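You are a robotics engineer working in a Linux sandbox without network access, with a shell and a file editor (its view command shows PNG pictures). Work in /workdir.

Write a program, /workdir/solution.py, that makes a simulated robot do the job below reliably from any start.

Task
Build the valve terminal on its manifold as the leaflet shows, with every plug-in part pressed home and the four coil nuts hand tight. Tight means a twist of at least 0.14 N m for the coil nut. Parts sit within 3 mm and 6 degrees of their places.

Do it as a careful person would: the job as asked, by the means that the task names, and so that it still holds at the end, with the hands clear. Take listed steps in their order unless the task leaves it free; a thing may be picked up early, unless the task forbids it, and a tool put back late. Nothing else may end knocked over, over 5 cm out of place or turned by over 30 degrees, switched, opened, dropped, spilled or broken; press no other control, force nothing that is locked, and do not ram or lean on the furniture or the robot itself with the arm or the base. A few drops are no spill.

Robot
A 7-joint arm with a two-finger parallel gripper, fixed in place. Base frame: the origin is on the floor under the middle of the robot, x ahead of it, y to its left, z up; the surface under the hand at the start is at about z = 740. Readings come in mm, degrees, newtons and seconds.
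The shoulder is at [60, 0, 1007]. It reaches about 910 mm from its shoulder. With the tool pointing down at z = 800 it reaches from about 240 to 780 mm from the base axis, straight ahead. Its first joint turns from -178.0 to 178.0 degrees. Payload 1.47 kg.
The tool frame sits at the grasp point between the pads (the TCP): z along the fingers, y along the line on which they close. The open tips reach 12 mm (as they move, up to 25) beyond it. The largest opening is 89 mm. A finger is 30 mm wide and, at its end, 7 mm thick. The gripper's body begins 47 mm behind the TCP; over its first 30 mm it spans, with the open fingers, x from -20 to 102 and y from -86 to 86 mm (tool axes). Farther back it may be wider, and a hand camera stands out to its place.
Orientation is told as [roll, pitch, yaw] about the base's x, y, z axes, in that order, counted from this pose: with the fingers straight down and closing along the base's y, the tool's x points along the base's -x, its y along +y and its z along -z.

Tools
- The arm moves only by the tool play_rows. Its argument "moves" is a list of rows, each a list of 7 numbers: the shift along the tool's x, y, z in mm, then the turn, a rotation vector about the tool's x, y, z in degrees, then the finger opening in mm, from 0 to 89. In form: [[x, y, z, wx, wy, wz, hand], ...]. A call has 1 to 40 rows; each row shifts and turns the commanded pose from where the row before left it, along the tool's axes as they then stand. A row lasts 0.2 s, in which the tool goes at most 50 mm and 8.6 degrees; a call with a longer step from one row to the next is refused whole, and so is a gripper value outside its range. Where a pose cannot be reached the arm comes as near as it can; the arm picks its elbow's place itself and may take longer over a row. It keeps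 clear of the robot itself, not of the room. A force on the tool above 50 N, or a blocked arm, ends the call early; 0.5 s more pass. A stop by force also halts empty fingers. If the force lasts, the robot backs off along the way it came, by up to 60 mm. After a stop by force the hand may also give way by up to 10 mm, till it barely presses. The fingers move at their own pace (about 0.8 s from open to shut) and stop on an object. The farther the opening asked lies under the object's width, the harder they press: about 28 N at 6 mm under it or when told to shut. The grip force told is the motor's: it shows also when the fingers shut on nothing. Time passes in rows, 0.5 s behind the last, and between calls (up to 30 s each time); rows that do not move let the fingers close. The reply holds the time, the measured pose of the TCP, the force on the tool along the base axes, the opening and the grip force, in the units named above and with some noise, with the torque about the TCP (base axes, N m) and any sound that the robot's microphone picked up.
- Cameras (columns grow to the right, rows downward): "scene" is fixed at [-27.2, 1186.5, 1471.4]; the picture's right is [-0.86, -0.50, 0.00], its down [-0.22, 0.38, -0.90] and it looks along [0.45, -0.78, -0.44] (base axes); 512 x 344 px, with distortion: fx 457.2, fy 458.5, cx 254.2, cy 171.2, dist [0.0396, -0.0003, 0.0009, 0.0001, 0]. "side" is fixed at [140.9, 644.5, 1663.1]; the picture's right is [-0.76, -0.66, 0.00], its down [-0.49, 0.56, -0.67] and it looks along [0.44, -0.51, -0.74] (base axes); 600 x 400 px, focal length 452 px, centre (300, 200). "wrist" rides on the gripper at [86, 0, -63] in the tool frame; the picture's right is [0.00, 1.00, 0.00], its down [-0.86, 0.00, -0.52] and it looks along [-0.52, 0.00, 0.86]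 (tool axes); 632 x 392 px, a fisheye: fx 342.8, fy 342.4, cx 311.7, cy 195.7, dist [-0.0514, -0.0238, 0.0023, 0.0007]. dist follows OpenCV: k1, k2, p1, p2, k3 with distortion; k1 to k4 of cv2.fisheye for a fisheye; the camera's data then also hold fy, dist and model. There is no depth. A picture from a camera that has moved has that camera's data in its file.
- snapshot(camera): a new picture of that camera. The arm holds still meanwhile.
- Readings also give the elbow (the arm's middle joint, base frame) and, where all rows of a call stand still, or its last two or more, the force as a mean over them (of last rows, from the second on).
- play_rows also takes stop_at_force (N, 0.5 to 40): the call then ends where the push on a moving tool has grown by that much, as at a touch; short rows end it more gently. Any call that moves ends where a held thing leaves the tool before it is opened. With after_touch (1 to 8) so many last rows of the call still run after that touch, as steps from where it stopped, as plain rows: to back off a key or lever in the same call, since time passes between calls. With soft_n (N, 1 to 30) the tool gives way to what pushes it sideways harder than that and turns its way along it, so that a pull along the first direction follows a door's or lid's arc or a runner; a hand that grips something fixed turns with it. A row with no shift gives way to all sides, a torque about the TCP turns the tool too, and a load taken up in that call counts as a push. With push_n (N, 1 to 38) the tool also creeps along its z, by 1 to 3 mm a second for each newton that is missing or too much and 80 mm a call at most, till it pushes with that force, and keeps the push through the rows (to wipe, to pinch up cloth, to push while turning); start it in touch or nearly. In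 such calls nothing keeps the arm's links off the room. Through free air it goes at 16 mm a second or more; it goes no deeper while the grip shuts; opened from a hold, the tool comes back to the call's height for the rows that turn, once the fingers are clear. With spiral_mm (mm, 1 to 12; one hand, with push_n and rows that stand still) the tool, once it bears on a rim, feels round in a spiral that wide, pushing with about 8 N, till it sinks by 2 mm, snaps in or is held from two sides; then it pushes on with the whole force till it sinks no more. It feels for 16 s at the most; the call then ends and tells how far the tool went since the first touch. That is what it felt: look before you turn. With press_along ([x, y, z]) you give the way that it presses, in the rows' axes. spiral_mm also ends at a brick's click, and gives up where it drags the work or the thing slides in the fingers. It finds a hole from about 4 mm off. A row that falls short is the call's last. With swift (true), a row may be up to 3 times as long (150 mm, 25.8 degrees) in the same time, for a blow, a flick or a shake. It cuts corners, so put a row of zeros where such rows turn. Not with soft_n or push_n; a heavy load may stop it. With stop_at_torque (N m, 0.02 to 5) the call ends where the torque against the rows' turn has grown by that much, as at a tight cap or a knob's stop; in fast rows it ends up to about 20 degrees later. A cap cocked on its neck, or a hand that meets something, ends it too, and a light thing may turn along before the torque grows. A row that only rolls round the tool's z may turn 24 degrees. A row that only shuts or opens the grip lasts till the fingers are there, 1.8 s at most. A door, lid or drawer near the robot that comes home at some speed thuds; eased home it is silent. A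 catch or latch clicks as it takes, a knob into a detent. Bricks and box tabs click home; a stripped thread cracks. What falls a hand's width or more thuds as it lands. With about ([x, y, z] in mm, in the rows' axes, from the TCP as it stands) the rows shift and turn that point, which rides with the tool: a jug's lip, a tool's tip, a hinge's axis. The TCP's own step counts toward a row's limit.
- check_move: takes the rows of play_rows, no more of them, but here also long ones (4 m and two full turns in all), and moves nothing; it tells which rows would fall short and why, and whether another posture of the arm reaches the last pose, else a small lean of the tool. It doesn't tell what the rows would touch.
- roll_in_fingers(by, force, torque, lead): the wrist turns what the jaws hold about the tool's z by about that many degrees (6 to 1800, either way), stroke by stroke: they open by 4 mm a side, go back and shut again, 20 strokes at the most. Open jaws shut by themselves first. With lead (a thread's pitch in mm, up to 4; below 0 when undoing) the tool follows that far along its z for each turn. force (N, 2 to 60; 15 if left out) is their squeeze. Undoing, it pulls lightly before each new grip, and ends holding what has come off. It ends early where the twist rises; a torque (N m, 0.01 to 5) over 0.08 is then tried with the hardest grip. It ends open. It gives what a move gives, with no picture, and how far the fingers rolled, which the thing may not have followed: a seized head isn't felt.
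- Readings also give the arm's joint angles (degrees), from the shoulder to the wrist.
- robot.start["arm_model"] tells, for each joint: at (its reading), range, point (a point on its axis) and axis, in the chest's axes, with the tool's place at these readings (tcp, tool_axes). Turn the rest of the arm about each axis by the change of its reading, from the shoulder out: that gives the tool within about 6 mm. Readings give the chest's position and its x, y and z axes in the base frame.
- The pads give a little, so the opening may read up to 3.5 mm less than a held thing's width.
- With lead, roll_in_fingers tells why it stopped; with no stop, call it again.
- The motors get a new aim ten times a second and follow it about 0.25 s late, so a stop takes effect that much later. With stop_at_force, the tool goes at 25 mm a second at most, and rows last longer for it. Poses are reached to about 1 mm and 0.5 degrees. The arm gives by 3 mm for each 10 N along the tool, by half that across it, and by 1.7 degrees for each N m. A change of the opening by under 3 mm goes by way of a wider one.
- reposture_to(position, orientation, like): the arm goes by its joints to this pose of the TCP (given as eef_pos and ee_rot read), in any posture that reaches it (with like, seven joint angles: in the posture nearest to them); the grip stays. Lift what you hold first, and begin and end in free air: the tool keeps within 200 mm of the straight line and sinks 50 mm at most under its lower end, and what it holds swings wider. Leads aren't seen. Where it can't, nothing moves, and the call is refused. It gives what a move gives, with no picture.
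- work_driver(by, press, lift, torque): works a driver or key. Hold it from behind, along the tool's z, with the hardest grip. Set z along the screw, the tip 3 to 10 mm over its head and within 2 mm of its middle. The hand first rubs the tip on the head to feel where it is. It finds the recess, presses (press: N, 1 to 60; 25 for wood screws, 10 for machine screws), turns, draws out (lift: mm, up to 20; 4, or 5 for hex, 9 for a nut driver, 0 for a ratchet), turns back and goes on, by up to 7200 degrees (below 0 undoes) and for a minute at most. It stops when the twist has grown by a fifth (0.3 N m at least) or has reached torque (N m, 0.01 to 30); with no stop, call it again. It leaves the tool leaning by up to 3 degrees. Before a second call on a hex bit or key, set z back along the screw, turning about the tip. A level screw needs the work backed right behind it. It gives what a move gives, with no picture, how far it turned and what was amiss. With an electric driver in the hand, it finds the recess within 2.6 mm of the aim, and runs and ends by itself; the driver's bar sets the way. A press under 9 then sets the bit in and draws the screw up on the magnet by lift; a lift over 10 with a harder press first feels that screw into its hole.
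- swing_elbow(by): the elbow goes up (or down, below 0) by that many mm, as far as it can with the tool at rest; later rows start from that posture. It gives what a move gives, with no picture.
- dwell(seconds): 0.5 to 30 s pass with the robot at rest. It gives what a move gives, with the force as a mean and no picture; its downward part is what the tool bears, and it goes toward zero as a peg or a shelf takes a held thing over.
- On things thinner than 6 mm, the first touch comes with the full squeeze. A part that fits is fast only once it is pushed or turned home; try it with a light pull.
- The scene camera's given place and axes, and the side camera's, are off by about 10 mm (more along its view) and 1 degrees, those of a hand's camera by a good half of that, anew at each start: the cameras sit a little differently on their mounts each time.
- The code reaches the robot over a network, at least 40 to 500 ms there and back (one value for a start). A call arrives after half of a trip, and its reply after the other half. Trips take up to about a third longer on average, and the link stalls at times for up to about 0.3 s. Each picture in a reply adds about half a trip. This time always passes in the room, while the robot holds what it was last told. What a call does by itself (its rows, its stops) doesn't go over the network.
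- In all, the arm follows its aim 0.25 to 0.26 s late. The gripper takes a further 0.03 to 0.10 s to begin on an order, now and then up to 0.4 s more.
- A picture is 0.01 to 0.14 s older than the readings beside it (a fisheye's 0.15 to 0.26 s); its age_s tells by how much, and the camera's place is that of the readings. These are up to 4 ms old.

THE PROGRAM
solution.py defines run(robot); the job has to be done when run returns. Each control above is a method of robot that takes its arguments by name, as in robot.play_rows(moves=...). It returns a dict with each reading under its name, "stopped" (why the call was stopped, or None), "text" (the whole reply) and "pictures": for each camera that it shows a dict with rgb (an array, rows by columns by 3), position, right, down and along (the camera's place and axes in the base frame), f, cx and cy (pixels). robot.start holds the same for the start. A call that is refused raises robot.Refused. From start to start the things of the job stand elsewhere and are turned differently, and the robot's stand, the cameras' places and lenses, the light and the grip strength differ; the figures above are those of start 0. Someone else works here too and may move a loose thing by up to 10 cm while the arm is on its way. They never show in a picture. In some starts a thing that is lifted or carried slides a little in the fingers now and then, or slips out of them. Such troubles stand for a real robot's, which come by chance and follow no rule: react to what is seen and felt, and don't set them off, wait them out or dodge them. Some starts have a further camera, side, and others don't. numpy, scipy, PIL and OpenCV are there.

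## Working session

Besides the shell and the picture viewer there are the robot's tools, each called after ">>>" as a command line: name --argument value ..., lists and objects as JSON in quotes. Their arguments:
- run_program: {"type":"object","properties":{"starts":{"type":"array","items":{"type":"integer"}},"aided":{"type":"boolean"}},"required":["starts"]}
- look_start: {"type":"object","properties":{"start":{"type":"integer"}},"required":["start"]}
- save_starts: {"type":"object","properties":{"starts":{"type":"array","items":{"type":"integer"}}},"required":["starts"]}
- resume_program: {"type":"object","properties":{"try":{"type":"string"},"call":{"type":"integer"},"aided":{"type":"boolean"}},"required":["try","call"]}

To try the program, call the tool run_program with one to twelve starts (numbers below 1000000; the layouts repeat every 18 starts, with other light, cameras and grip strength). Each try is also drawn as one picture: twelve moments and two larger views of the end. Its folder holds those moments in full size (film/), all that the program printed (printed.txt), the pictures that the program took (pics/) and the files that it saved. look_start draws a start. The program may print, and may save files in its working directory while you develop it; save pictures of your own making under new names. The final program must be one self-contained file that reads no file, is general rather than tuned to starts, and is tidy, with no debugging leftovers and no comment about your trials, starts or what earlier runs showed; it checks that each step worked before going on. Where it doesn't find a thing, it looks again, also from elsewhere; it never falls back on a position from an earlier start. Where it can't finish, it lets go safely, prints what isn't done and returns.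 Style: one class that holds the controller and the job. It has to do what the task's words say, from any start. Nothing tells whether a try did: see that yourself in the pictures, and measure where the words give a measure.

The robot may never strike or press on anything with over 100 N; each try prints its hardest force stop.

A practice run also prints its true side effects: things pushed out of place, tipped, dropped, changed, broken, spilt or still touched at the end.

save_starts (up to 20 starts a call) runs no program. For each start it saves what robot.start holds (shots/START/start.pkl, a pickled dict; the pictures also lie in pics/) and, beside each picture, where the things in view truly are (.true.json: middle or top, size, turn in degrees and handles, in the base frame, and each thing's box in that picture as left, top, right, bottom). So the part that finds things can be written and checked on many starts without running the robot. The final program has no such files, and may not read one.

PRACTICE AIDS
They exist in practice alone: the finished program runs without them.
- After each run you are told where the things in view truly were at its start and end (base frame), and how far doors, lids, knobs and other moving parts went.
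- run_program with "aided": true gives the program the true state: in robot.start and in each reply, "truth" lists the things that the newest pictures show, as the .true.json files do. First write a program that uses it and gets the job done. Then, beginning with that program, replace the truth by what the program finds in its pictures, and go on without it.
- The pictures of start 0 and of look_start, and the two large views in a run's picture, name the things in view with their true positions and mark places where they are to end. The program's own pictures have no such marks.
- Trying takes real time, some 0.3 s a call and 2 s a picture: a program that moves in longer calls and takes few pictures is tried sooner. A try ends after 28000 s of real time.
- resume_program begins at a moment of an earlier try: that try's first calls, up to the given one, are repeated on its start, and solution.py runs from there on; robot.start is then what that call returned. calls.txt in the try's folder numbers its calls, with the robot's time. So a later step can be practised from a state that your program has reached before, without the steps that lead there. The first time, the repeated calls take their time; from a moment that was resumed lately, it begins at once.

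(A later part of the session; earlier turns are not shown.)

```bash
cd /workdir && cat job.py
```

```text
# ---------------------------------------------------------------- the job

STILL = np.zeros(6)
TIGHT = 0.17  # N m; the task asks for 0.14
NUT_CLEAR = 34  # an opening that turns freely round a nut


class ValveTerminal:
    """Controls the arm and does the job.  A step that fails raises RuntimeError and is tried again."""

    def __init__(self, robot):
        self.robot, self.opening, self.mount, self.balance = robot, 89, np.eye(4), None
        self.manifold, self.furnishings, self.loose, self.held = None, [], [], None
        self.goals = [SimpleNamespace(kind=kind, shape=PARTS[kind], place=place, pose=None, done=False) for kind, place in STEPS]
        self.view, self.surveys, self.unfound = None, 0, Counter()  # the newest view; the parts that the last survey missed
        self.mishaps = []  # places to look at before going on
        self.snapped, self.unseated = False, []  # whether a snap was heard; places where a part may have come loose
        self.read(robot.start)
        self.aim = self.tool

    @property
    def built(self):
        return [goal for goal in self.goals if goal.done]

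    @property
    def unbuilt(self):
        return [goal for goal in self.goals if not goal.done]

    # ------------------------------------------------------------ moving

    def read(self, reply):
        self.reply = reply
        self.tool = pose_of(Rotation.from_euler("xyz", reply["ee_rot"], degrees=True).as_matrix() @ DOWN, reply["eef_pos"])
        self.twist = to_polar(self.tool, 180 - reply["joint angles"][6])[5]
        self.snapped |= "snap" in str(reply.get("heard"))
        if "pop" in str(reply.get("heard")):
            self.unseated.append(self.tool[:3, 3])

    def fail(self, reason):
        """Ends a try with a mishap at the hand's place."""
        self.mishaps.append(self.tool[:3, 3])
        raise RuntimeError(reason)

    def play(self, rows, **options):
        """Plays rows of shifts and turns; tells whether something stopped them."""
        for first in range(0, len(rows), 40):
            batch = rows[first:first + 40]
            self.read(self.robot.play_rows(moves=[[*map(float, row), float(self.opening)] for row in batch], **options))
            for row in batch:
                self.aim = self.aim @ pose_of(turn(row[3:]), row[:3])
            lag = inv(self.aim) @ self.tool
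            if self.reply["stopped"] or "push_n" in options or norm(lag[:3, 3]) > 3 or norm(turn_of(lag)) > 2:
                self.aim = self.tool
            if self.held and (self.reply["width"] < 4 or "left the tool" in str(self.reply["stopped"])):
                self.held = None
                self.fail("it slipped out of the fingers")
            if self.held and abs(self.reply["width"] - self.held.width) > 4.5:
                self.held.badly = True
            if self.reply["stopped"]:
                return True
        return False

    def move(self, *poses, step=48, **options):
        return self.play(rows_along([self.aim, *poses], step) + [STILL], **options)

    def rise(self, height):
        self.move(shifted(self.aim, height * UP))

    def set_fingers(self, opening):
        self.opening = opening
        self.play([STILL] * 2)

    def settle_at(self, pose, **options):
        """Corrects the aim till the tool stands at the pose; tells whether something stopped it."""
        for _ in range(4):
            error, twist = (pose - self.tool)[:3, 3], turn_of(pose @ inv(self.tool))
            if norm(error[:2]) < 0.6 and abs(error[2]) < 1 and norm(twist) < 0.6:
                break
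            if self.move(pose_of(turn(twist) @ self.aim[:3, :3], self.aim[:3, 3] + error), **options):
                return True
        self.aim = self.tool  # later moves keep the correction
        return False

    def push_down(self, force, rows=8, **options):
        self.play([STILL] * rows, push_n=force, press_along=(-self.aim[2, :3]).tolist(), **options)

    def ease_off(self, opening):
        """Opens the fingers after a push, which leaves the commanded pose deeper than the tool."""
        self.set_fingers(opening)
        self.aim = self.tool

    def terrain(self, without=None):
        fixed = [make_thing(shape, self.manifold) for shape in (MANIFOLD_OUTLINE, PIN_ROWS, CARTONS, WALLS)]
        return make_terrain([thing for thing in fixed + self.furnishings + self.built + self.loose if thing is not without], self.manifold[2, 3])

    def shortfall(self, poses):
        """Why the arm does not get through the poses; empty if it does."""
        rows = rows_along(poses, np.inf, np.inf)
        return str(self.robot.check_move(moves=[[*map(float, row), float(self.opening)] for row in rows]).get("would fall short", ""))

    def routes_to(self, goal, terrain):
        load = apply(inv(self.held.hold), self.held.part.shape.corners) if self.held else np.zeros((0, 3))
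        return routes(terrain, self.aim, self.twist, goal, self.held.width if self.held else self.opening, load)

    def route_to(self, goal, terrain, *beyond):
        """Poses that lead to the goal; None if the arm does not get there and on through the poses beyond."""
        for poses in self.routes_to(goal, terrain)[:2]:
            shortfall = self.shortfall(poses + list(beyond))
            if not shortfall:
                return poses
        if re.search("joint [135] at its end", shortfall) and abs(self.reply["joint angles"][2]) > 45:
            self.follow(self.routes_to(home_pose(bearing(self.tool[:3, 3])), terrain)[0])
            self.go_home(bearing(self.tool[:3, 3]))
            return self.route_to(goal, terrain, *beyond) if abs(self.reply["joint angles"][2]) < 45 else None
        return None

    def follow(self, poses):
        unseated = len(self.unseated)
        if self.move(*poses[1:], poses[-1]) or len(self.unseated) > unseated:
            self.fail("the arm met something on its way")

    def go_home(self, around):
        """Brings the arm into its plain posture, high over the bench."""
        self.robot.reposture_to(position=home_pose(around)[:3, 3].tolist(), orientation=[0, 0, around + 30], like=[around, -20, 0, 118, 0, 80, 150])
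        self.read(self.robot.dwell(seconds=0.5))
        self.aim = self.tool

    def travel(self, goal, terrain):
        poses = self.route_to(goal, terrain)
        if poses is None:
            self.move(shifted(self.aim, -40 * self.aim[:3, 2]), stop_at_force=5)
            raise RuntimeError("the arm does not get there")
        self.follow(poses)

    def hover(self, tool, terrain, opening, back):
        """The tool's pose drawn back along the fingers, and raised if that is too low to travel."""
        tool = shifted(tool, -back * tool[:3, 2])
        return shifted(tool, max(0, -headroom(terrain, tool[None], opening)[0]) * UP)

    # ------------------------------------------------------------ looking

    def look(self):
        picture = self.robot.snapshot(camera="wrist")["pictures"]["wrist"]
        self.view = make_view(picture, self.tool, self.reply["width"], self.mount)
        return self.view

    def looks(self, shots):
        """Pictures from those of the (eye, target, twist) shots that the arm reaches."""
        terrain, views = self.terrain(), []
        if self.opening < 89:
            self.move(self.hover(self.aim, terrain, 89, 0))
            self.set_fingers(89)
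        for shot in shots:
            poses = self.route_to(viewpoint(terrain, *shot), terrain)
            if poses is not None:
                self.follow(poses)
                views.append(self.look())
        return views

    def ring(self, target, twists, distance):
        """Shots of the target from several sides, each with the fingers pointing down."""
        sights = [(upright_tool(target, twist) @ CAMERA)[:3, 2] for twist in twists]
        return [(target - distance * sight, target, twist) for sight, twist in zip(sights, twists)]

    def rate(self, views, clutter=()):
        for view in views:
            rate_paints(view, self.balance)
            mask_paints(view, clutter)

    def find_manifold(self):
        """Looks from high up till two pictures agree on the manifold's place and closer ones bear it out."""
        seen = [spot_manifold(make_view(self.robot.start["pictures"]["wrist"], self.tool, self.reply["width"], self.mount))[1]]
        for around in (0, 20, -20, 35, -35, 10, -10):
            self.go_home(around)
            sure, pose = spot_manifold(self.look())
            if sure > 0.9 and any(norm((pose - other)[:3, 3]) < 35 and angle(pose[:3, 0], other[:3, 0]) < 9 for other in seen):
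                if self.calibrate(pose):
                    return
            seen.append(pose)
        raise RuntimeError("the manifold was not found")

    def calibrate(self, pose):
        """Fits the manifold's pose and the hand camera's mount and colours, and surveys the bench; tells whether the fit is good."""
        self.manifold, self.furnishings = pose, [make_thing(shape, pose @ start) for shape, start in FURNISHINGS]
        near, far = apply(pose, np.array([(0, 60, 30), (0, -80, 30)]))
        close = self.looks(self.ring(near, (30, 90, 170), 190) + self.ring(far, (190, 270, 330), 190))
        views = close + self.looks(self.survey_shots())
        pose, _, mount = fit_edges(MANIFOLD, pose, views, (50, 50, 0.01, 0.01, 0.01, 5), (25, 20, 16, 12, 9, 6, 4), mount=np.eye(4))
        pose, met, mount = fit_edges(MANIFOLD, pose, views, (50, 50, 5, 0.01, 0.01, 5), (3, 3, 2, 2, 2), mount=mount)
        if met < 0.6:
            return False
        self.manifold, self.mount = pose, mount
        for goal in self.goals:
            goal.pose = pose @ pose_of(place=goal.place)
        beside = grid(np.r_[-200:-80:8, 70:190:8], np.arange(-190, 190, 8), [0])
        self.balance = colour_balance(close, apply(pose, beside), BENCH_RGB)
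        self.survey(views)
        return True

    def survey_shots(self):
        """Passes along the bench; later surveys look from other places, and also along its near edge."""
        spots, shots = np.linspace(-570, 540, 9) + (0, 40, -30)[self.surveys % 3], []
        passes = ((-120, -100, 90), (100, 150, 270), (-250, -240, 230))[:2 + (self.surveys > 0)]
        for eye, target, twist in passes:
            shots += [(*apply(self.manifold, np.array([(eye, y, 300 - self.surveys % 2 * 30), (target, y, 0)])), twist) for y in spots]
            spots = spots[::-1]
        return shots if self.twist < 180 else shots[::-1]

    def survey(self, views=None):
        """Finds the trays, the leaflet and all loose parts anew."""
        if views is None:
            ends = apply(self.manifold, np.array([(0, 90, 30), (0, -110, 30)]))
            views = self.looks(self.survey_shots() + [shot for end in ends for shot in self.ring(end, (90, 180, 270), 220)])
        self.surveys += 1
        self.rate(views, [(make_thing(MANIFOLD_OUTLINE, self.manifold), PAINTS)])
        for thing in self.furnishings:
            thing.pose, met = find_furnishing(thing.shape, thing.pose, views)
            if met < 0.4 and self.surveys < 3:
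                return self.survey()
        floors = [apply(tray.pose, grid(np.arange(-100, 101, 10), np.arange(-95, 96, 10), [4])) for tray in self.furnishings[1:]]
        self.balance = colour_balance(views, np.vstack(floors), TRAY_RGB)
        self.loose = []
        self.search(views, apply(self.manifold, grid(np.arange(-330, 330, 4), np.arange(-610, 590, 4), [0])).reshape(165, -1, 3))
        self.unfound = self.missing()

    def look_round(self, place):
        """Finds anew the loose parts round a place, from close by."""
        place = np.r_[place[:2], self.manifold[2, 3] + 15]
        views = self.looks(self.ring(place, (60, 130, 230, 300) if self.twist < 180 else (300, 230, 130, 60), 230))
        self.loose = [part for part in self.loose if abs(middle_of(part) - place)[:2].max() > 70]
        self.search(views, place + grid(np.arange(-140, 141, 4), np.arange(-140, 141, 4), [0]).reshape(71, -1, 3))

    def missing(self):
        return Counter(goal.kind for goal in self.unbuilt) - Counter(part.kind for part in self.loose)

    def search(self, views, places):
        """Looks for the missing parts on a grid of places, and for those still missing on top of the manifold."""
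        outline, leaflet = make_thing(MANIFOLD_OUTLINE, self.manifold), make_thing(LEAFLET_OUTLINE, self.furnishings[0].pose)
        clutter = [(thing, PAINTS) for thing in (leaflet, make_thing(CARTONS, self.manifold), make_thing(BEYOND_BENCH, self.manifold))]
        clutter += [(thing, {prism[3] for prism in thing.shape.prisms}) for thing in self.built]
        clutter += [(make_thing(PIN_ROWS, self.manifold), ("brass", "yellow"))]
        floor, blinds = make_terrain([outline] + self.furnishings[1:] + self.built, self.manifold[2, 3], (0, -3, 8)), [outline, leaflet] + self.built
        self.rate(views, clutter + [(outline, ("grey", "white", "black", "tray"))])
        self.loose += find_parts(views, self.missing(), places, floor, blinds, self.loose, 0.58)
        if self.missing() and (self.surveys > 1 or self.missing() - self.unfound and self.built):
            self.rate(views, clutter)
            deck = apply(self.manifold, grid(np.arange(-72, 73, 4), np.arange(-220, 190, 4), [0])).reshape(37, -1, 3)
            for margin in (-3, 8):  # on the lowest surface, then across gaps
                floor.layers[-3] = floor.layers[margin]
                self.loose += find_parts(views, self.missing(), deck, floor, blinds, self.loose, 0.72)

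    def others(self, thing):
        return [other for other in [make_thing(MANIFOLD_OUTLINE, self.manifold)] + self.built + self.loose if other is not thing]

    def confirm(self, part):
        """Whether a picture shows the part where it is believed to lie; if so its pose is refined."""
        view, others = self.look(), self.others(part)
        steps = grid(np.arange(-4, 5), np.arange(-4, 5), [0], [0], [0], np.arange(-6, 7, 2))
        support = seek_edges(part.shape, part.pose, view, steps, np.eye(3), others) - 0.004 * norm(steps, axis=1)
        start = nudged(part.shape, part.pose, steps[support.argmax()])
        pose, met, _ = fit_edges(part.shape, start, [view], (2, 2, 0.01, 0.01, 0.01, 3), (4, 3, 3), others)
        self.rate([view])
        rate, _ = agreement(make_thing(part.shape, pose), [view])
        if met + rate / 200 < 0.5 or rate < 0:
            return False
        part.pose = pose
        return True

    def look_in_hand(self):
        """Measures how the part sits between the fingers; one that has slid or turned much is held badly."""
        view, shape, closing = self.look(), self.held.part.shape, self.tool[:3, 1]
        pose, level = self.tool @ inv(self.held.hold), unit(np.cross(UP, closing))
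        axes = np.c_[level, closing, np.cross(level, closing)]
        steps = grid(np.arange(-7, 8), [0], np.arange(-4, 25), [0], np.arange(-25, 26, 2.5), [0])
        support = seek_edges(shape, pose, view, steps, axes) - 0.04 * np.sqrt(norm(steps * (3, 0, 0.25, 0, 0.5, 0), axis=1))
< truncated lines 278-302 >
...lt parts are still in their places; those that are not will be built in again."""
        self.view = None
        for goal in sorted(goals, key=lambda goal: goal.place[1] - goal.place[2] / 100):
            if self.view is None or height_over(goal, self.view, self.others(goal)) > 2:
                goal.done = self.sits(goal)

    # ------------------------------------------------------------ handling parts

    def plan_grasps(self, parts, goal):
        """Grasps of any of the parts, best first; skewed ones only where no straight one fits."""
        terrains = [(part, self.terrain(part)) for part in parts]
        grasps = [grasp for part, terrain in terrains for grasp in grasps_of(part, terrain, goal)]
        if len(grasps) < 20 and not parts[0].shape.round:
            grasps += [grasp for part, terrain in terrains for skew in (12, -12, 24, -24, 36, -36) for grasp in grasps_of(part, terrain, goal, skew)]
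        return sorted(grasps, key=lambda grasp: grasp.cost)

    def reachable_grasp(self, grasps):
        """The first of the grasps that the arm reaches, with the poses that lead over it."""
        terrain, refused = self.terrain(), []
        for grasp in grasps:
            if len(refused) < 12 and all(norm(turn_of(inv(grasp.tool) @ tool)) > 12 for tool in refused):
                self.opening = max(grasp.opening, 50)
                poses = self.route_to(self.hover(grasp.tool, terrain, self.opening, 70), terrain, shifted(grasp.tool, 50 * UP), grasp.tool)
                if poses is not None:
                    return grasp, poses
                refused.append(grasp.tool)
        raise RuntimeError("the arm reaches no grasp")

    def pick(self, grasps):
        """Looks at a part once more from close by, grasps it and lifts it."""
        grasp, poses = self.reachable_grasp(grasps)
        part, before = grasp.part, grasp.part.pose
        self.follow(poses)
        if not self.confirm(part):
            self.look_round(middle_of(part))
            raise RuntimeError("it is not where it was")
        moved = middle_of(part) - apply(before, part.shape.middle)[0]
        tool = shifted(grasp.tool, moved) if part.shape.round and abs(before[2, 2]) > 0.9 else part.pose @ inv(before) @ grasp.tool
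        approach = unit(UP - tool[:3, 1] * tool[2, 1])
        self.opening = grasp.opening
        over = shifted(tool, 20 * approach + (max(self.aim[2, 3] - tool[2, 3], 60) - 20) * UP)
        self.move(over)
        self.settle_at(over)
        self.move(shifted(tool, 20 * approach), tool, stop_at_force=6)
        if norm((self.tool - tool)[:3, 3]) < 4:
            self.set_fingers(0)
        width = self.reply["width"]
        if not grasp.width - 4.5 < width < grasp.span + 2.5 or self.opening > 0:
            self.set_fingers(grasp.opening)
            self.rise(80)
            self.look_round(middle_of(part))
            raise RuntimeError("the fingers did not close on it")
        error, grasp.badly = inv(tool) @ self.tool, width > grasp.width + 2.5
        grasp.hold = grasp.hold @ pose_of(turn(turn_of(error) * LEFT), error[:3, 3] * (1, 0, 1))
        if grasp.badly:  # held across its corners, as it lay
            grasp.hold, grasp.width = inv(part.pose) @ self.tool, round(width)
        self.loose = [other for other in self.loose if other is not part]
        self.held = grasp
        self.move(shifted(self.aim, 15 * UP), step=6)

    def release(self):
        width, self.held = self.held.width, None
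        self.ease_off(min(width + RELEASE, 89))

    def park(self):
        """Sets the held part down on a bare place."""
        terrain, grasp = self.terrain(), self.held
        for spot in open_spots(terrain, self.manifold, self.tool[:3, 3])[:200:20]:
            cost, pose = parking(terrain, grasp, spot)
            if np.isfinite(cost) and self.route_to(shifted(pose @ grasp.hold, 70 * UP), terrain):
                break
        self.travel(shifted(pose @ grasp.hold, 70 * UP), terrain)
        self.look_in_hand()
        tool = pose @ grasp.hold
        self.settle_at(shifted(tool, 60 * UP))
        if not self.move(shifted(tool, 4 * UP), stop_at_force=3):
            self.move(shifted(tool, -8 * UP), step=1, stop_at_force=1.5)
        self.loose.append(make_thing(grasp.part.shape, pose, grasp.part.kind))
        self.release()
        self.rise(70)
        if grasp.badly:
            self.look_round(spot)

    def touch(self, tool, terrain):
        """Brings the closed finger tips to just over a pose."""
        self.opening = 0
        self.travel(self.hover(tool, terrain, 0, 30), terrain)
        self.settle_at(shifted(tool, (self.aim[2, 3] - tool[2, 3]) * UP))
        self.move(shifted(tool, 2 * UP), stop_at_force=3)

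    def drag(self, part):
        """Slides a boxed-in part into the open, with the closed finger tips pressed on its top."""
        tool, way = dragging(self.terrain(part), part)
        self.touch(tool, self.terrain())
        self.push_down(5)
        self.play([np.r_[2.5 * way @ self.aim[:3, :3], 0, 0, 0]] * 20, push_n=5, stop_at_force=15)
        self.rise(70)
        self.look_round(middle_of(part) + 25 * way)

    def pose_for(self, goal, terrain):
        """The tool's pose with the held part at its goal, or None if it needs another hold."""
        cost, tool = placing(terrain, self.held, goal)
        return tool if np.isfinite(cost) and not self.held.badly else None

    def bring_over(self, goal):
        """Takes the held part to just over where it enters; gives the tool's pose at the goal, or None if it needs another hold."""
        terrain, entry, is_nut = self.terrain(), self.held.part.shape.entry, self.held.part.kind == "nut"
        tool = self.pose_for(goal, terrain)
        if tool is not None:
            self.travel(shifted(tool, (entry + 40) * UP), terrain)
            self.look_in_hand()
            tool = self.pose_for(goal, terrain)
        if tool is not None:
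            self.travel(shifted(tool, (entry + 40) * UP), terrain)
            touched = self.move(shifted(tool, (entry + 8) * UP), stop_at_force=3) or self.settle_at(shifted(tool, (entry + 2.5) * UP), stop_at_force=3)
            if touched and (not is_nut or self.comes_off()):
                self.withdraw("it touched something too soon")
        return tool

    def withdraw(self, reason):
        self.held.badly = True
        self.rise(45)
        self.fail(reason)

    def plug_in(self, tool):
        """Feels the held part onto its pins, stem or port and pushes it home."""
        entry, force, self.snapped = self.held.part.shape.entry, 8 if self.held.part.kind == "coil" else 13, False
        self.push_down(force, 12, spiral_mm=4)
        if not self.snapped:
            self.push_down(force, soft_n=2)
        if not self.snapped and self.tool[2, 3] - tool[2, 3] > max(entry - 8, 3):
            self.withdraw("it did not go in")
        if not self.snapped and self.held.part.kind != "coil":
            self.unseated.append(self.tool[:3, 3])
        self.release()
        self.rise(60)

    def press(self, thing):
        """Presses a built part home with the closed finger tips."""
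        terrain, skin = self.terrain(), apply(thing.pose, thing.shape.skin)
        top = skin[skin[:, 2] > skin[:, 2].max() - 1].mean(0)
        top[2] = height_at(terrain, top, 8)
        self.touch(pose_of(self.manifold[:3, :3] @ turn(180 * UP) @ DOWN, top + tip_depth(0) * UP), terrain)
        self.push_down(16)
        self.rise(50)

    def press_unseated(self):
        """Presses home the plug-in parts near which one was heard coming loose, or not heard snapping in."""
        for thing in self.built:
            if thing.kind not in ("coil", "nut") and any(abs(place - middle_of(thing))[1] < 32 for place in self.unseated):
                self.press(thing)
        self.unseated = []

    def roll(self, degrees, step, axis=UP, **options):
        count = int(abs(degrees) / step) + 1
        return self.play([np.r_[0, 0, 0, axis * degrees / count]] * count + [STILL] * 2, **options)

    def comes_off(self):
        """Lifts the held nut off its stem; one that has caught the thread holds back or bears the valve, and is put back."""
        holds_back = self.move(shifted(self.aim, 12 * UP), step=1, stop_at_force=3)
        self.play([STILL] * 5)
        if holds_back or self.reply["mean force"][2] < -1.1:
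            self.push_down(5)
            return False
        return True

    def turn_nut_over(self):
        """Takes away a held nut that has slid past the thread: it takes it from one side only."""
        flip, middle = turn(180 * LEFT), PARTS["nut"].middle
        self.held.hold, self.held.badly = pose_of(flip, middle - flip @ middle) @ self.held.hold, False
        self.rise(45)
        raise RuntimeError("it is upside down")

    def start_nut(self, tool):
        """Gives the held nut its first turn, about its own axis; it has caught the thread if it sinks a little."""
        nut = inv(self.held.hold)
        self.push_down(3, 6)
        touching = self.tool[2, 3]
        self.roll(310, 8.3, -nut[:3, 2], about=nut[:3, 3].tolist(), push_n=3, press_along=(-nut[:3, 2]).tolist(), stop_at_torque=0.1)
        if self.tool[2, 3] - tool[2, 3] < 2 and self.comes_off():
            self.turn_nut_over()
        if touching - self.tool[2, 3] < 0.4 and self.comes_off():
            self.withdraw("it did not catch the thread")
        self.held = None
        self.ease_off(NUT_CLEAR)

    def regrip_nut(self, nut, twist, opening):
        """Takes a new hold of a nut on its thread, with the finger tips well above the coil."""
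        tool = upright_tool(nut.pose[:3, 3] + (6 + tip_depth(22)) * UP, twist)
        self.move(upright_tool(tool[:3, 3], self.twist))
        self.roll(self.twist - twist, 23)
        self.settle_at(tool)
        self.set_fingers(opening)
        if abs(self.reply["width"] - 21.5) > 3:
            self.set_fingers(NUT_CLEAR)
            self.rise(60)
            self.fail("it is not on its thread")

    def tighten(self, nut):
        """Runs a started nut down with a light grip, then tightens it slowly with a firm one."""
        seated = False
        self.unseated.append(middle_of(nut))
        for _ in range(12):
            self.regrip_nut(nut, 200 if seated else 345, 0 if seated else 17.3)
            resists = self.roll(94, 2.5, stop_at_torque=TIGHT) if seated else self.roll(330, 23, push_n=3, stop_at_torque=0.08)
            self.ease_off(NUT_CLEAR)
            if seated and resists:
                self.rise(60)
                return
            seated = resists
        self.regrip_nut(nut, 180, 0)
        self.held = SimpleNamespace(part=nut, hold=inv(nut.pose) @ self.tool, width=22, most_lean=0, badly=False)
        if self.comes_off():
            self.turn_nut_over()
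        self.release()
        self.rise(60)
        self.fail("it does not get tight")

    # ------------------------------------------------------------ the steps

    def fetch(self, goal):
        """Picks up a part that has fallen on the manifold, or else one for the goal; makes room round it if need be."""
        strays = [part for part in self.loose if inside(OVER_DECK, apply(inv(self.manifold), middle_of(part)))[0]]
        parts = strays[:1] or [part for part in self.loose if part.kind == goal.kind]
        grasps = self.plan_grasps(parts, goal.pose if parts[0].kind == goal.kind else None)
        if not grasps:
            self.drag(parts[0])
            raise RuntimeError("there was no room to grasp it")
        self.pick(grasps)

    def build_in(self, goal):
        """Builds the held part in; one that is not next or needs another hold is only set down."""
        tool = self.bring_over(goal.pose) if self.held.part.kind == goal.kind else None
        if tool is None:
            self.park()
            return
        if goal.kind == "nut":
            self.start_nut(tool)
        else:
            self.plug_in(tool)
        self.secure(goal)

    def secure(self, goal):
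        """Tightens or presses home a part that has been put in its place, and looks whether it sits there."""
        if goal.kind == "nut":
            self.tighten(goal)
        goal.done = True
        self.press_unseated()
        goal.done = self.sits(goal)
        if not goal.done:
            self.look_round(middle_of(goal))
            raise RuntimeError("it does not sit in its place")

    def recover(self):
        """Looks what has become of the parts round the last mishap; one may have fallen into its place."""
        place, goal = self.mishaps[-1], self.unbuilt[0]
        self.mishaps = [other for other in self.mishaps if norm((other - place)[:2]) > 30]
        self.review([thing for thing in self.built if norm((middle_of(thing) - place)[:2]) < 75])
        if goal is self.unbuilt[0] and norm((middle_of(goal) - place)[:2]) < 40 and self.inspect(goal) < 11:
            self.set_fingers(NUT_CLEAR)
            self.travel(upright_tool(middle_of(goal) + 75 * UP, 345), self.terrain())
            self.unseated.append(middle_of(goal))
            self.secure(goal)
        else:
            self.look_round(place)

    def advance(self, goal):
        """Does the next thing that the goal calls for."""
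        if self.held:
            self.build_in(goal)
        elif self.mishaps:
            self.recover()
        elif self.missing() - self.unfound or not any(part.kind == goal.kind for part in self.loose):
            self.survey()
        else:
            self.fetch(goal)
        if not self.unbuilt:
            self.review(self.goals)

    def build(self):
        self.find_manifold()
        tries = Counter()
        while self.unbuilt:
            goal = self.unbuilt[0]
            tries[goal.place] += 1
            if tries[goal.place] > 40 or self.surveys > 9:
                raise RuntimeError(f"the {goal.kind} could not be built in")
            try:
                self.advance(goal)
            except (RuntimeError, self.robot.Refused) as trouble:
                print(f"{goal.kind}: {trouble}")

    def let_go(self):
        """Sets down what the hand still holds, on a bare place or else right below, and takes the hand clear."""
        for _ in range(3):
            with contextlib.suppress(RuntimeError, self.robot.Refused):
                if self.held:
                    self.park()
        with contextlib.suppress(RuntimeError):
            if self.held:
                self.move(shifted(self.aim, (self.manifold[2, 3] - self.aim[2, 3]) * UP), stop_at_force=2)
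                self.release()
        self.rise(60)

    def run(self):
        try:
            self.build()
        except (RuntimeError, self.robot.Refused) as trouble:
            print(f"Stopped, as {trouble}. Not done: {', '.join(goal.kind for goal in self.unbuilt)}.")
        self.let_go()


def run(robot):
    ValveTerminal(robot).run()
```

```bash
cd /workdir && cat plan.py
```

```text
# ---------------------------------------------------------------- reach and room for the hand

SHOULDER = np.array([60.0, 0, 1007])
FULL_STRETCH = 642  # from the shoulder to the wrist


def wrist_of(tools):
    along = tools[..., :3, 2]
    flange = tools[..., :3, 3] - 247 * along
    return flange + 76 * unit(np.cross(np.cross(along, SHOULDER - flange), along))


def stretch(tools):
    return norm(wrist_of(tools) - SHOULDER, axis=-1)


def bearing(place):
    return np.degrees(np.arctan2(place[1], place[0] - SHOULDER[0]))


def to_polar(tool, near=180):
    """Bearing, radius, height, tilt (two values) and twist; the last joint stands at about 180 less the twist."""
    place = tool[:3, 3]
    axes = turn(-bearing(place) * UP) @ tool[:3, :3] @ DOWN
    tilt = turn_between(UP, axes[:, 2])
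    twist = turn_of(turn(-tilt) @ axes)[2]
    return np.array([bearing(place), norm((place - SHOULDER)[:2]), place[2], *tilt[:2], near + (twist - near + 180) % 360 - 180])


def from_polar(around, radius, height, tilt_x, tilt_y, twist):
    outward = turn(around * UP)
    return pose_of(outward @ turn((tilt_x, tilt_y, 0)) @ turn(twist * UP) @ DOWN, outward @ (radius, 0, height) + SHOULDER * AHEAD)


def upright_tool(place, twist):
    return pose_of(turn((bearing(place) + twist) * UP) @ DOWN, place)


def home_pose(around):
    return from_polar(around, 380, 1070, 0, 0, 30)


def box_points(x0, x1, y0, y1, z0, z1, step):
    points = grid(*[np.linspace(a, b, int(np.ceil(abs(b - a) / step)) + 1) for a, b in ((x0, x1), (y0, y1), (z0, z1))])
    return points[((points == points.min(0)) | (points == points.max(0))).any(1)]


@functools.lru_cache(None)
def hand_points(width, opening):
    """Points on all that the fingers sweep between two openings, and on the rest of the hand."""
    fingers, body = [], [(20, 102, -25, 25, -90, -47), (-42, 42, -58, 58, -170, -85), (-70, -42, -28, 28, -150, -85),
                         (42, 75, -10, 10, -150, -90), (-45, 45, -45, 45, -290, -170)]
    for side in (-1, 1):
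        for near, far, thick in FINGER_STEPS:
            (fingers if far < 40 else body).append((-15, 15, side * (width / 2 + 1.5), side * (opening / 2 + thick),
                                                    tip_depth(opening) - far, max(tip_depth(width), tip_depth(opening)) - near))
        body.append((-20, 20, 0, side * (opening / 2 + 42), -85, -47))
    return np.vstack([box_points(*box, 4.5) for box in fingers]), np.vstack([box_points(*box, 15) for box in body])


def body_gap(terrain, tools, width, opening, margin=8):
    """The room under the gripper's body, the wrist and the forearm."""
    wrists = wrist_of(tools)
    forearm = wrists[:, None] + unit(SHOULDER - wrists)[:, None] * np.array([0, 60, 120, 180])[:, None]
    return np.minimum(gap_under(terrain, apply(tools, hand_points(width, opening)[1]), margin), gap_under(terrain, forearm, 45) - 55)


def tightness(terrain, tools, width, opening):
    """A cost for each tool pose: 0 with room to spare, inf where the hand does not fit."""
    fingers, room = apply(tools, hand_points(width, opening)[0]), body_gap(terrain, tools, width, opening)
    near, mid, far = (gap_under(terrain, fingers, margin) for margin in (1, 3, 5))
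    cost = 0.2 * (4 - near).clip(0) + 1.2 * (mid < 1.2) + 0.3 * (far < 1.2) + 0.05 * (15 - room).clip(0)
    return np.where((near > 1.2) & (room > 2), cost, np.inf)


def strain(tools):
    """A cost for each tool pose: it grows near the ends of the arm's and the wrist's ranges, and is inf beyond them."""
    places, along = tools[:, :3, 3], tools[:, :3, 2]
    outward = unit((places - SHOULDER) * (1, 1, 0))
    reach = np.maximum(stretch(tools), stretch(shifted(tools, 100 * UP)))
    camera_side = turn(turn_between(along, -UP)) @ tools[:, :3, :1]
    cost = (0.02 * (reach - 615).clip(0) + 0.02 * (300 - reach).clip(0) + 0.025 * (angle(camera_side[..., 0], outward) - 150).clip(0)
            + (angle(along, -UP) / 55) ** 2 + (-(along * outward).sum(1)).clip(0))
    return np.where((reach < FULL_STRETCH) & (angle(along, -UP) < 68), cost, np.inf)


def headroom(terrain, tools, opening, load=np.zeros((0, 3))):
    """How far the hand may sink and still travel safely, also over parts not yet seen and with a load that slides."""
    points = np.concatenate([apply(tools, hand_points(opening, opening)[0][::3]), apply(tools, load) - 22 * UP], 1)
    gaps = gap_under(terrain, points, 20) - 24, body_gap(terrain, tools, opening, opening, 20) - 15, points[..., 2].min(1) - terrain.bench - 68
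    return np.min(gaps, 0)


def routes(terrain, start, twist, goal, opening, load):
    """Ways straight up, round the robot clear of everything, and straight down; the best one first."""
    first, last = to_polar(start, twist), to_polar(goal)
    change = last - first
    steps = max(norm(change[:3] * (first[1] / 57, 1, 1)) / 40, (abs(change[0] + change[5]) + norm(change[3:5])) / 7.5)
    shares, ways = np.linspace(0, 1, min(int(steps) + 2, 34)), []
    for inward in (0, 60, 120, 200) if steps > 3 else (0,):
        polar = first + shares[:, None] * change
        polar[:, 1] -= inward * np.sin(np.pi * shares)
        poses = np.array([from_polar(*values) for values in polar])
        safe = np.pad(polar[:, 2] - headroom(terrain, poses, opening, load), 1, "edge")
        safe = np.max([safe[:-2], safe[1:-1], safe[2:]], 0)
        poses[:, 2, 3] = polar[:, 2].clip(np.minimum(np.maximum.accumulate(safe), np.maximum.accumulate(safe[::-1])[::-1]))
        ways.append((safe.max() + inward / 3 + 50 * (stretch(poses).max() - FULL_STRETCH).clip(0), [start, poses[0], *poses, poses[-1], goal]))
    return [poses for _, poses in sorted(ways, key=lambda way: way[0])]


def rows_along(poses, shift_limit=48, turn_limit=8.4):
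    """Rows that lead through the poses; a repeated pose makes a row that stands still."""
    rows = []
    for step in inv(np.array(poses[:-1])) @ np.array(poses[1:]):
        shift, twist = step[:3, 3], turn_of(step)
        count = int(max(norm(shift) / shift_limit, norm(twist) / turn_limit)) + 1
        rows += [np.r_[shift @ turn(twist * i / count), twist] / count for i in range(count)]
    return rows


def viewpoint(terrain, eye, target, twist):
    """The tool's pose that looks at the target from the eye, or from as near to it as the arm gets."""
    for _ in range(60):
        axes = (upright_tool(eye, twist) @ CAMERA)[:3, :3]
        tool = pose_of(turn(turn_between(axes[:, 2], target - eye)) @ axes, eye) @ inv(CAMERA)
        inward = unit((SHOULDER - eye) * (1, 1, 0))
        if norm((tool[:3, 3] - SHOULDER)[:2]) < 260 or stretch(tool) < 250:
            eye = eye - 12 * inward
        elif stretch(tool) > 615:
            eye = eye + 12 * inward
        elif headroom(terrain, tool[None], 89)[0] < 0:
            eye = eye + 8 * (inward + UP)
        else:
            break
    return tool


# ---------------------------------------------------------------- grasps

SPARE_OPENINGS = ((18, 0), (10, 0.3), (5, 1.2))  # how much wider than the part the fingers open, and the cost
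RELEASE = 8  # how much the fingers open to let go
REGRASP = 3.5  # the cost of having to set a part down and take it anew


def awkwardness(shape, tilts):
    """The cost of leaving a part so tilted; one that would topple is laid down, and can be built in from there."""
    return np.where(tilts < 5, 30, tilts / 10 - 4) if shape.topples else tilts / 10


def outlook(shape, holds, width):
    """For each hold, the cost of the best way to set the part down."""
    hand = np.vstack(hand_points(width, width + RELEASE))
    hand, costs = hand[ConvexHull(hand).vertices], []
    for up in np.r_[shape.rests, shape.rests * (-1, 1, 1)]:
        own_up = up @ holds[:, :3, :3]
        drop = (shape.corners @ up).min() + 2.5 - holds[:, :3, 3] @ up - (own_up @ hand.T).min(1)
        tilt = angle(own_up, -UP)
        cost = awkwardness(shape, angle(up, UP)) + (tilt / 55) ** 2 + 6 * abs(own_up[:, 1]) + drop.clip(0) / 2
        costs.append(np.where((tilt < 62) & (drop < 7), cost, 30))
    return np.min(costs, 0)


@functools.lru_cache(None)
def holds_of(kind):
    """The ways to hold a part: the tool's poses in the part's frame, the grips they belong to and their costs."""
    shape, holds = PARTS[kind], []
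    for grip, (closing, centre, width, most_lean) in enumerate(shape.grips):
        across = (shape.skin - centre) @ closing
        faces = [shape.skin[(abs(side * across - width / 2) < 0.9) & (side * shape.normals @ closing > 0.8)] for side in (-1, 1)]
        pitch, aside, depth = grid(np.arange(0, 360, 7.5), (0, -3, 3, -6, 6, -9, 9, -12, 12, -20, 20), (12, 9, 6, 3.5, 1.5, 0, -2, -4, -7, -12)).T
        axes = turn(pitch[:, None] * closing) @ np.c_[np.cross(closing, -UP), closing, -UP]
        tools = pose_of(axes, centre - axes[..., 0] * aside[:, None] - axes[..., 2] * (tip_depth(width) - depth)[:, None])
        back, shares, middles = np.float32(inv(tools)), [], []
        for face in faces:
            own = apply(back, np.float32(face))
            on_pad = (abs(own[..., 0]) < 14) & (abs(own[..., 2] - tip_depth(width) + 19) < 18.5)
            shares.append(on_pad.sum(1) / on_pad.sum(1).max())
            middles.append(on_pad @ face / on_pad.sum(1).clip(1)[:, None])
        share, lever = np.minimum(*shares), norm(((middles[0] + middles[1]) / 2 - centre)[:, :2], axis=1)
        wider, lean = apply(back, np.float32(shape.skin[abs(across) > width / 2 + 1][::2])), angle(axes[..., 2], -UP)
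        in_the_way = ((abs(wider[..., 0]) < 17) & (wider[..., 2] < tip_depth(width) + 2) & (abs(wider[..., 1]) < width / 2 + 18)).any(1)
        cost = 1.5 * (1 - share) ** 2 + 0.04 * lever + 0.02 * abs(aside) + 0.015 * abs(depth - 8) + 0.5 * grip
        good = (share > 0.25) & ~in_the_way & (apply(back, np.float32(shape.corners))[..., 2].min(1) > -40)
        for roll in (0,) if shape.round else (0, 180):
            rolled = tools[good] @ pose_of(turn(roll * UP))
            later = np.where(lean[good] > most_lean, REGRASP + outlook(shape, rolled, width), lean[good] / 30)
            holds.append((rolled, np.full(good.sum(), grip), cost[good] + later))
    return [np.concatenate(column) for column in zip(*holds)]


def spins(shape, poses):
    """All poses that look the same as the given ones."""
    turns = pose_of(turn(np.arange(0, 360 if shape.round else 1, 15)[:, None] * UP))
    return (poses[..., None, :, :] @ turns).reshape(-1, 4, 4)


def placing(terrain, grasp, goal):
    """The cost of building a part in with this grasp (inf: it needs another) and the tool's pose for it."""
    tools = spins(grasp.part.shape, goal) @ grasp.hold
    if angle(grasp.hold[:3, 2], -UP) > grasp.most_lean:
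        return np.inf, tools[0]
    if grasp.part.kind == "nut":  # it is let go high on its thread, after a turn from one end of the wrist's range
        return 0, min(tools, key=lambda tool: abs(to_polar(tool)[5] - 340))
    costs = tightness(terrain, tools, grasp.width, grasp.width + RELEASE) + strain(tools) + 0.1 * (1 - tools[:, 0, 0])
    return costs.min(), tools[costs.argmin()]


def grasps_of(part, terrain, goal, skew=0):
    """Grasps with room for the hand; with a skew, the closing fingers turn the part by that angle."""
    shape, (holds, grips, costs) = part.shape, holds_of(part.kind)
    tools = (spins(shape, nudged(shape, part.pose, (0, 0, 0, 0, 0, skew)))[:, None] @ holds).reshape(-1, 4, 4)
    index = np.flatnonzero((abs(tools[:, 2, 1]) < 0.6) & (tools[:, 2, 2] < -0.37))
    tools, index = tools[index], index % len(holds)
    costs = costs[index] + strain(tools) + 3 * abs(tools[:, 2, 1]) + abs(skew) / 10
    order, grasps, at_goal = np.argsort(costs)[:np.isfinite(costs).sum()], [], {}
    for start in range(0, len(order), 150):
        batch = order[start:start + 150]
        if len(grasps) >= 60 and costs[batch[0]] > min(grasp.cost for grasp in grasps):
            break
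        for grip in np.unique(grips[index[batch]]):
            some, (_, _, width, most_lean) = batch[grips[index[batch]] == grip], shape.grips[grip]
            span = round(2 * abs(apply(inv(tools[some[0]]) @ part.pose, shape.corners)[:, 1]).max()) if skew else width
            openings = [min(span + spare, 89) for spare, _ in SPARE_OPENINGS]
            some = some[np.isfinite(tightness(terrain, tools[some], width, openings[-1])) & (span < 85)]
            extra = np.array([tightness(terrain, tools[some], width, opening) for opening in openings]).T + np.array(SPARE_OPENINGS)[:, 1]
            for i, more in zip(some, extra):
                grasp = SimpleNamespace(part=part, tool=tools[i], hold=holds[index[i]], width=width, span=span, most_lean=most_lean,
                                        opening=openings[more.argmin()], cost=costs[i] + more.min())
                if goal is not None and index[i] not in at_goal and angle(grasp.hold[:3, 2], -UP) <= most_lean:
                    at_goal[index[i]] = min(placing(terrain, grasp, goal)[0], REGRASP)
                grasp.cost += at_goal.get(index[i], 0)
                grasps.append(grasp)
    return grasps


def open_spots(terrain, manifold, near):
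    """Bare places on the bench in easy reach, those with the most room round them first."""
    room = cv2.distanceTransform(np.uint8(terrain.layers[0] == 0), cv2.DIST_L2, 3)
    spots = apply(manifold, grid(np.arange(-200, 180, 20), np.arange(-460, 461, 20), [0]))
    radius = norm((spots - SHOULDER)[:, :2], axis=1)
    worth = room[cells_of(spots)].clip(0, 90) - (abs(radius - 480) - 90).clip(0) - 0.05 * norm(spots - near, axis=1)
    return spots[np.argsort(-worth)]


def parking(terrain, grasp, spot):
    """The cost of setting a held part down at the spot, upright or else with its top toward the robot, and its pose there."""
    shape = grasp.part.shape
    poses = spins(shape, resting(shape, lying_axes(shape), spot))
    tools, tops = poses @ grasp.hold, poses[:, :3, 2]
    costs = strain(tools) + 6 * abs(tools[:, 2, 1]) + awkwardness(shape, angle(tops, UP)) + tops @ unit((spot - SHOULDER) * (1, 1, 0))
    best = np.argsort(costs)[:80]
    costs = costs[best] + np.min([tightness(terrain, shifted(tools[best], drop * UP), grasp.width, grasp.width + RELEASE) + drop / 2
                                  for drop in (1, 4, 8)], 0)
    return costs.min(), poses[best[costs.argmin()]]


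def dragging(terrain, part):
    """The tool's pose with the closed finger tips on top of a part, and the freest way to slide it."""
    skin = apply(part.pose, part.shape.skin)
    ways = turn(np.arange(0, 360, 15)[:, None] * UP) @ AHEAD
    paths = skin[::3] + ways[:, None, None] * np.arange(3, 56, 4)[:, None, None]
    snags = (height_at(terrain, paths) - paths[..., 2]).clip(0).mean((1, 2))
    way = ways[np.argmin(snags + 0.02 * (height_at(terrain, paths[:, -1], 20) - terrain.bench).mean(1))]
    tries = grid(np.arange(-9, 10, 3), np.arange(-9, 10, 3), np.arange(60, 301, 15))
    top = np.r_[middle_of(part)[:2], skin[:, 2].max() + tip_depth(0)]
    tools = np.array([upright_tool(top + (x, y, 0), twist) for x, y, twist in tries])
    costs = sum(tightness(terrain, shifted(tools, along * way - 3 * UP), 0, 0) for along in (0, 25, 50)) + strain(tools) + norm(tries[:, :2], axis=1) / 4
    if not np.isfinite(costs.min()):
        raise RuntimeError("the hand does not get at it")
    return tools[costs.argmin()], way
```

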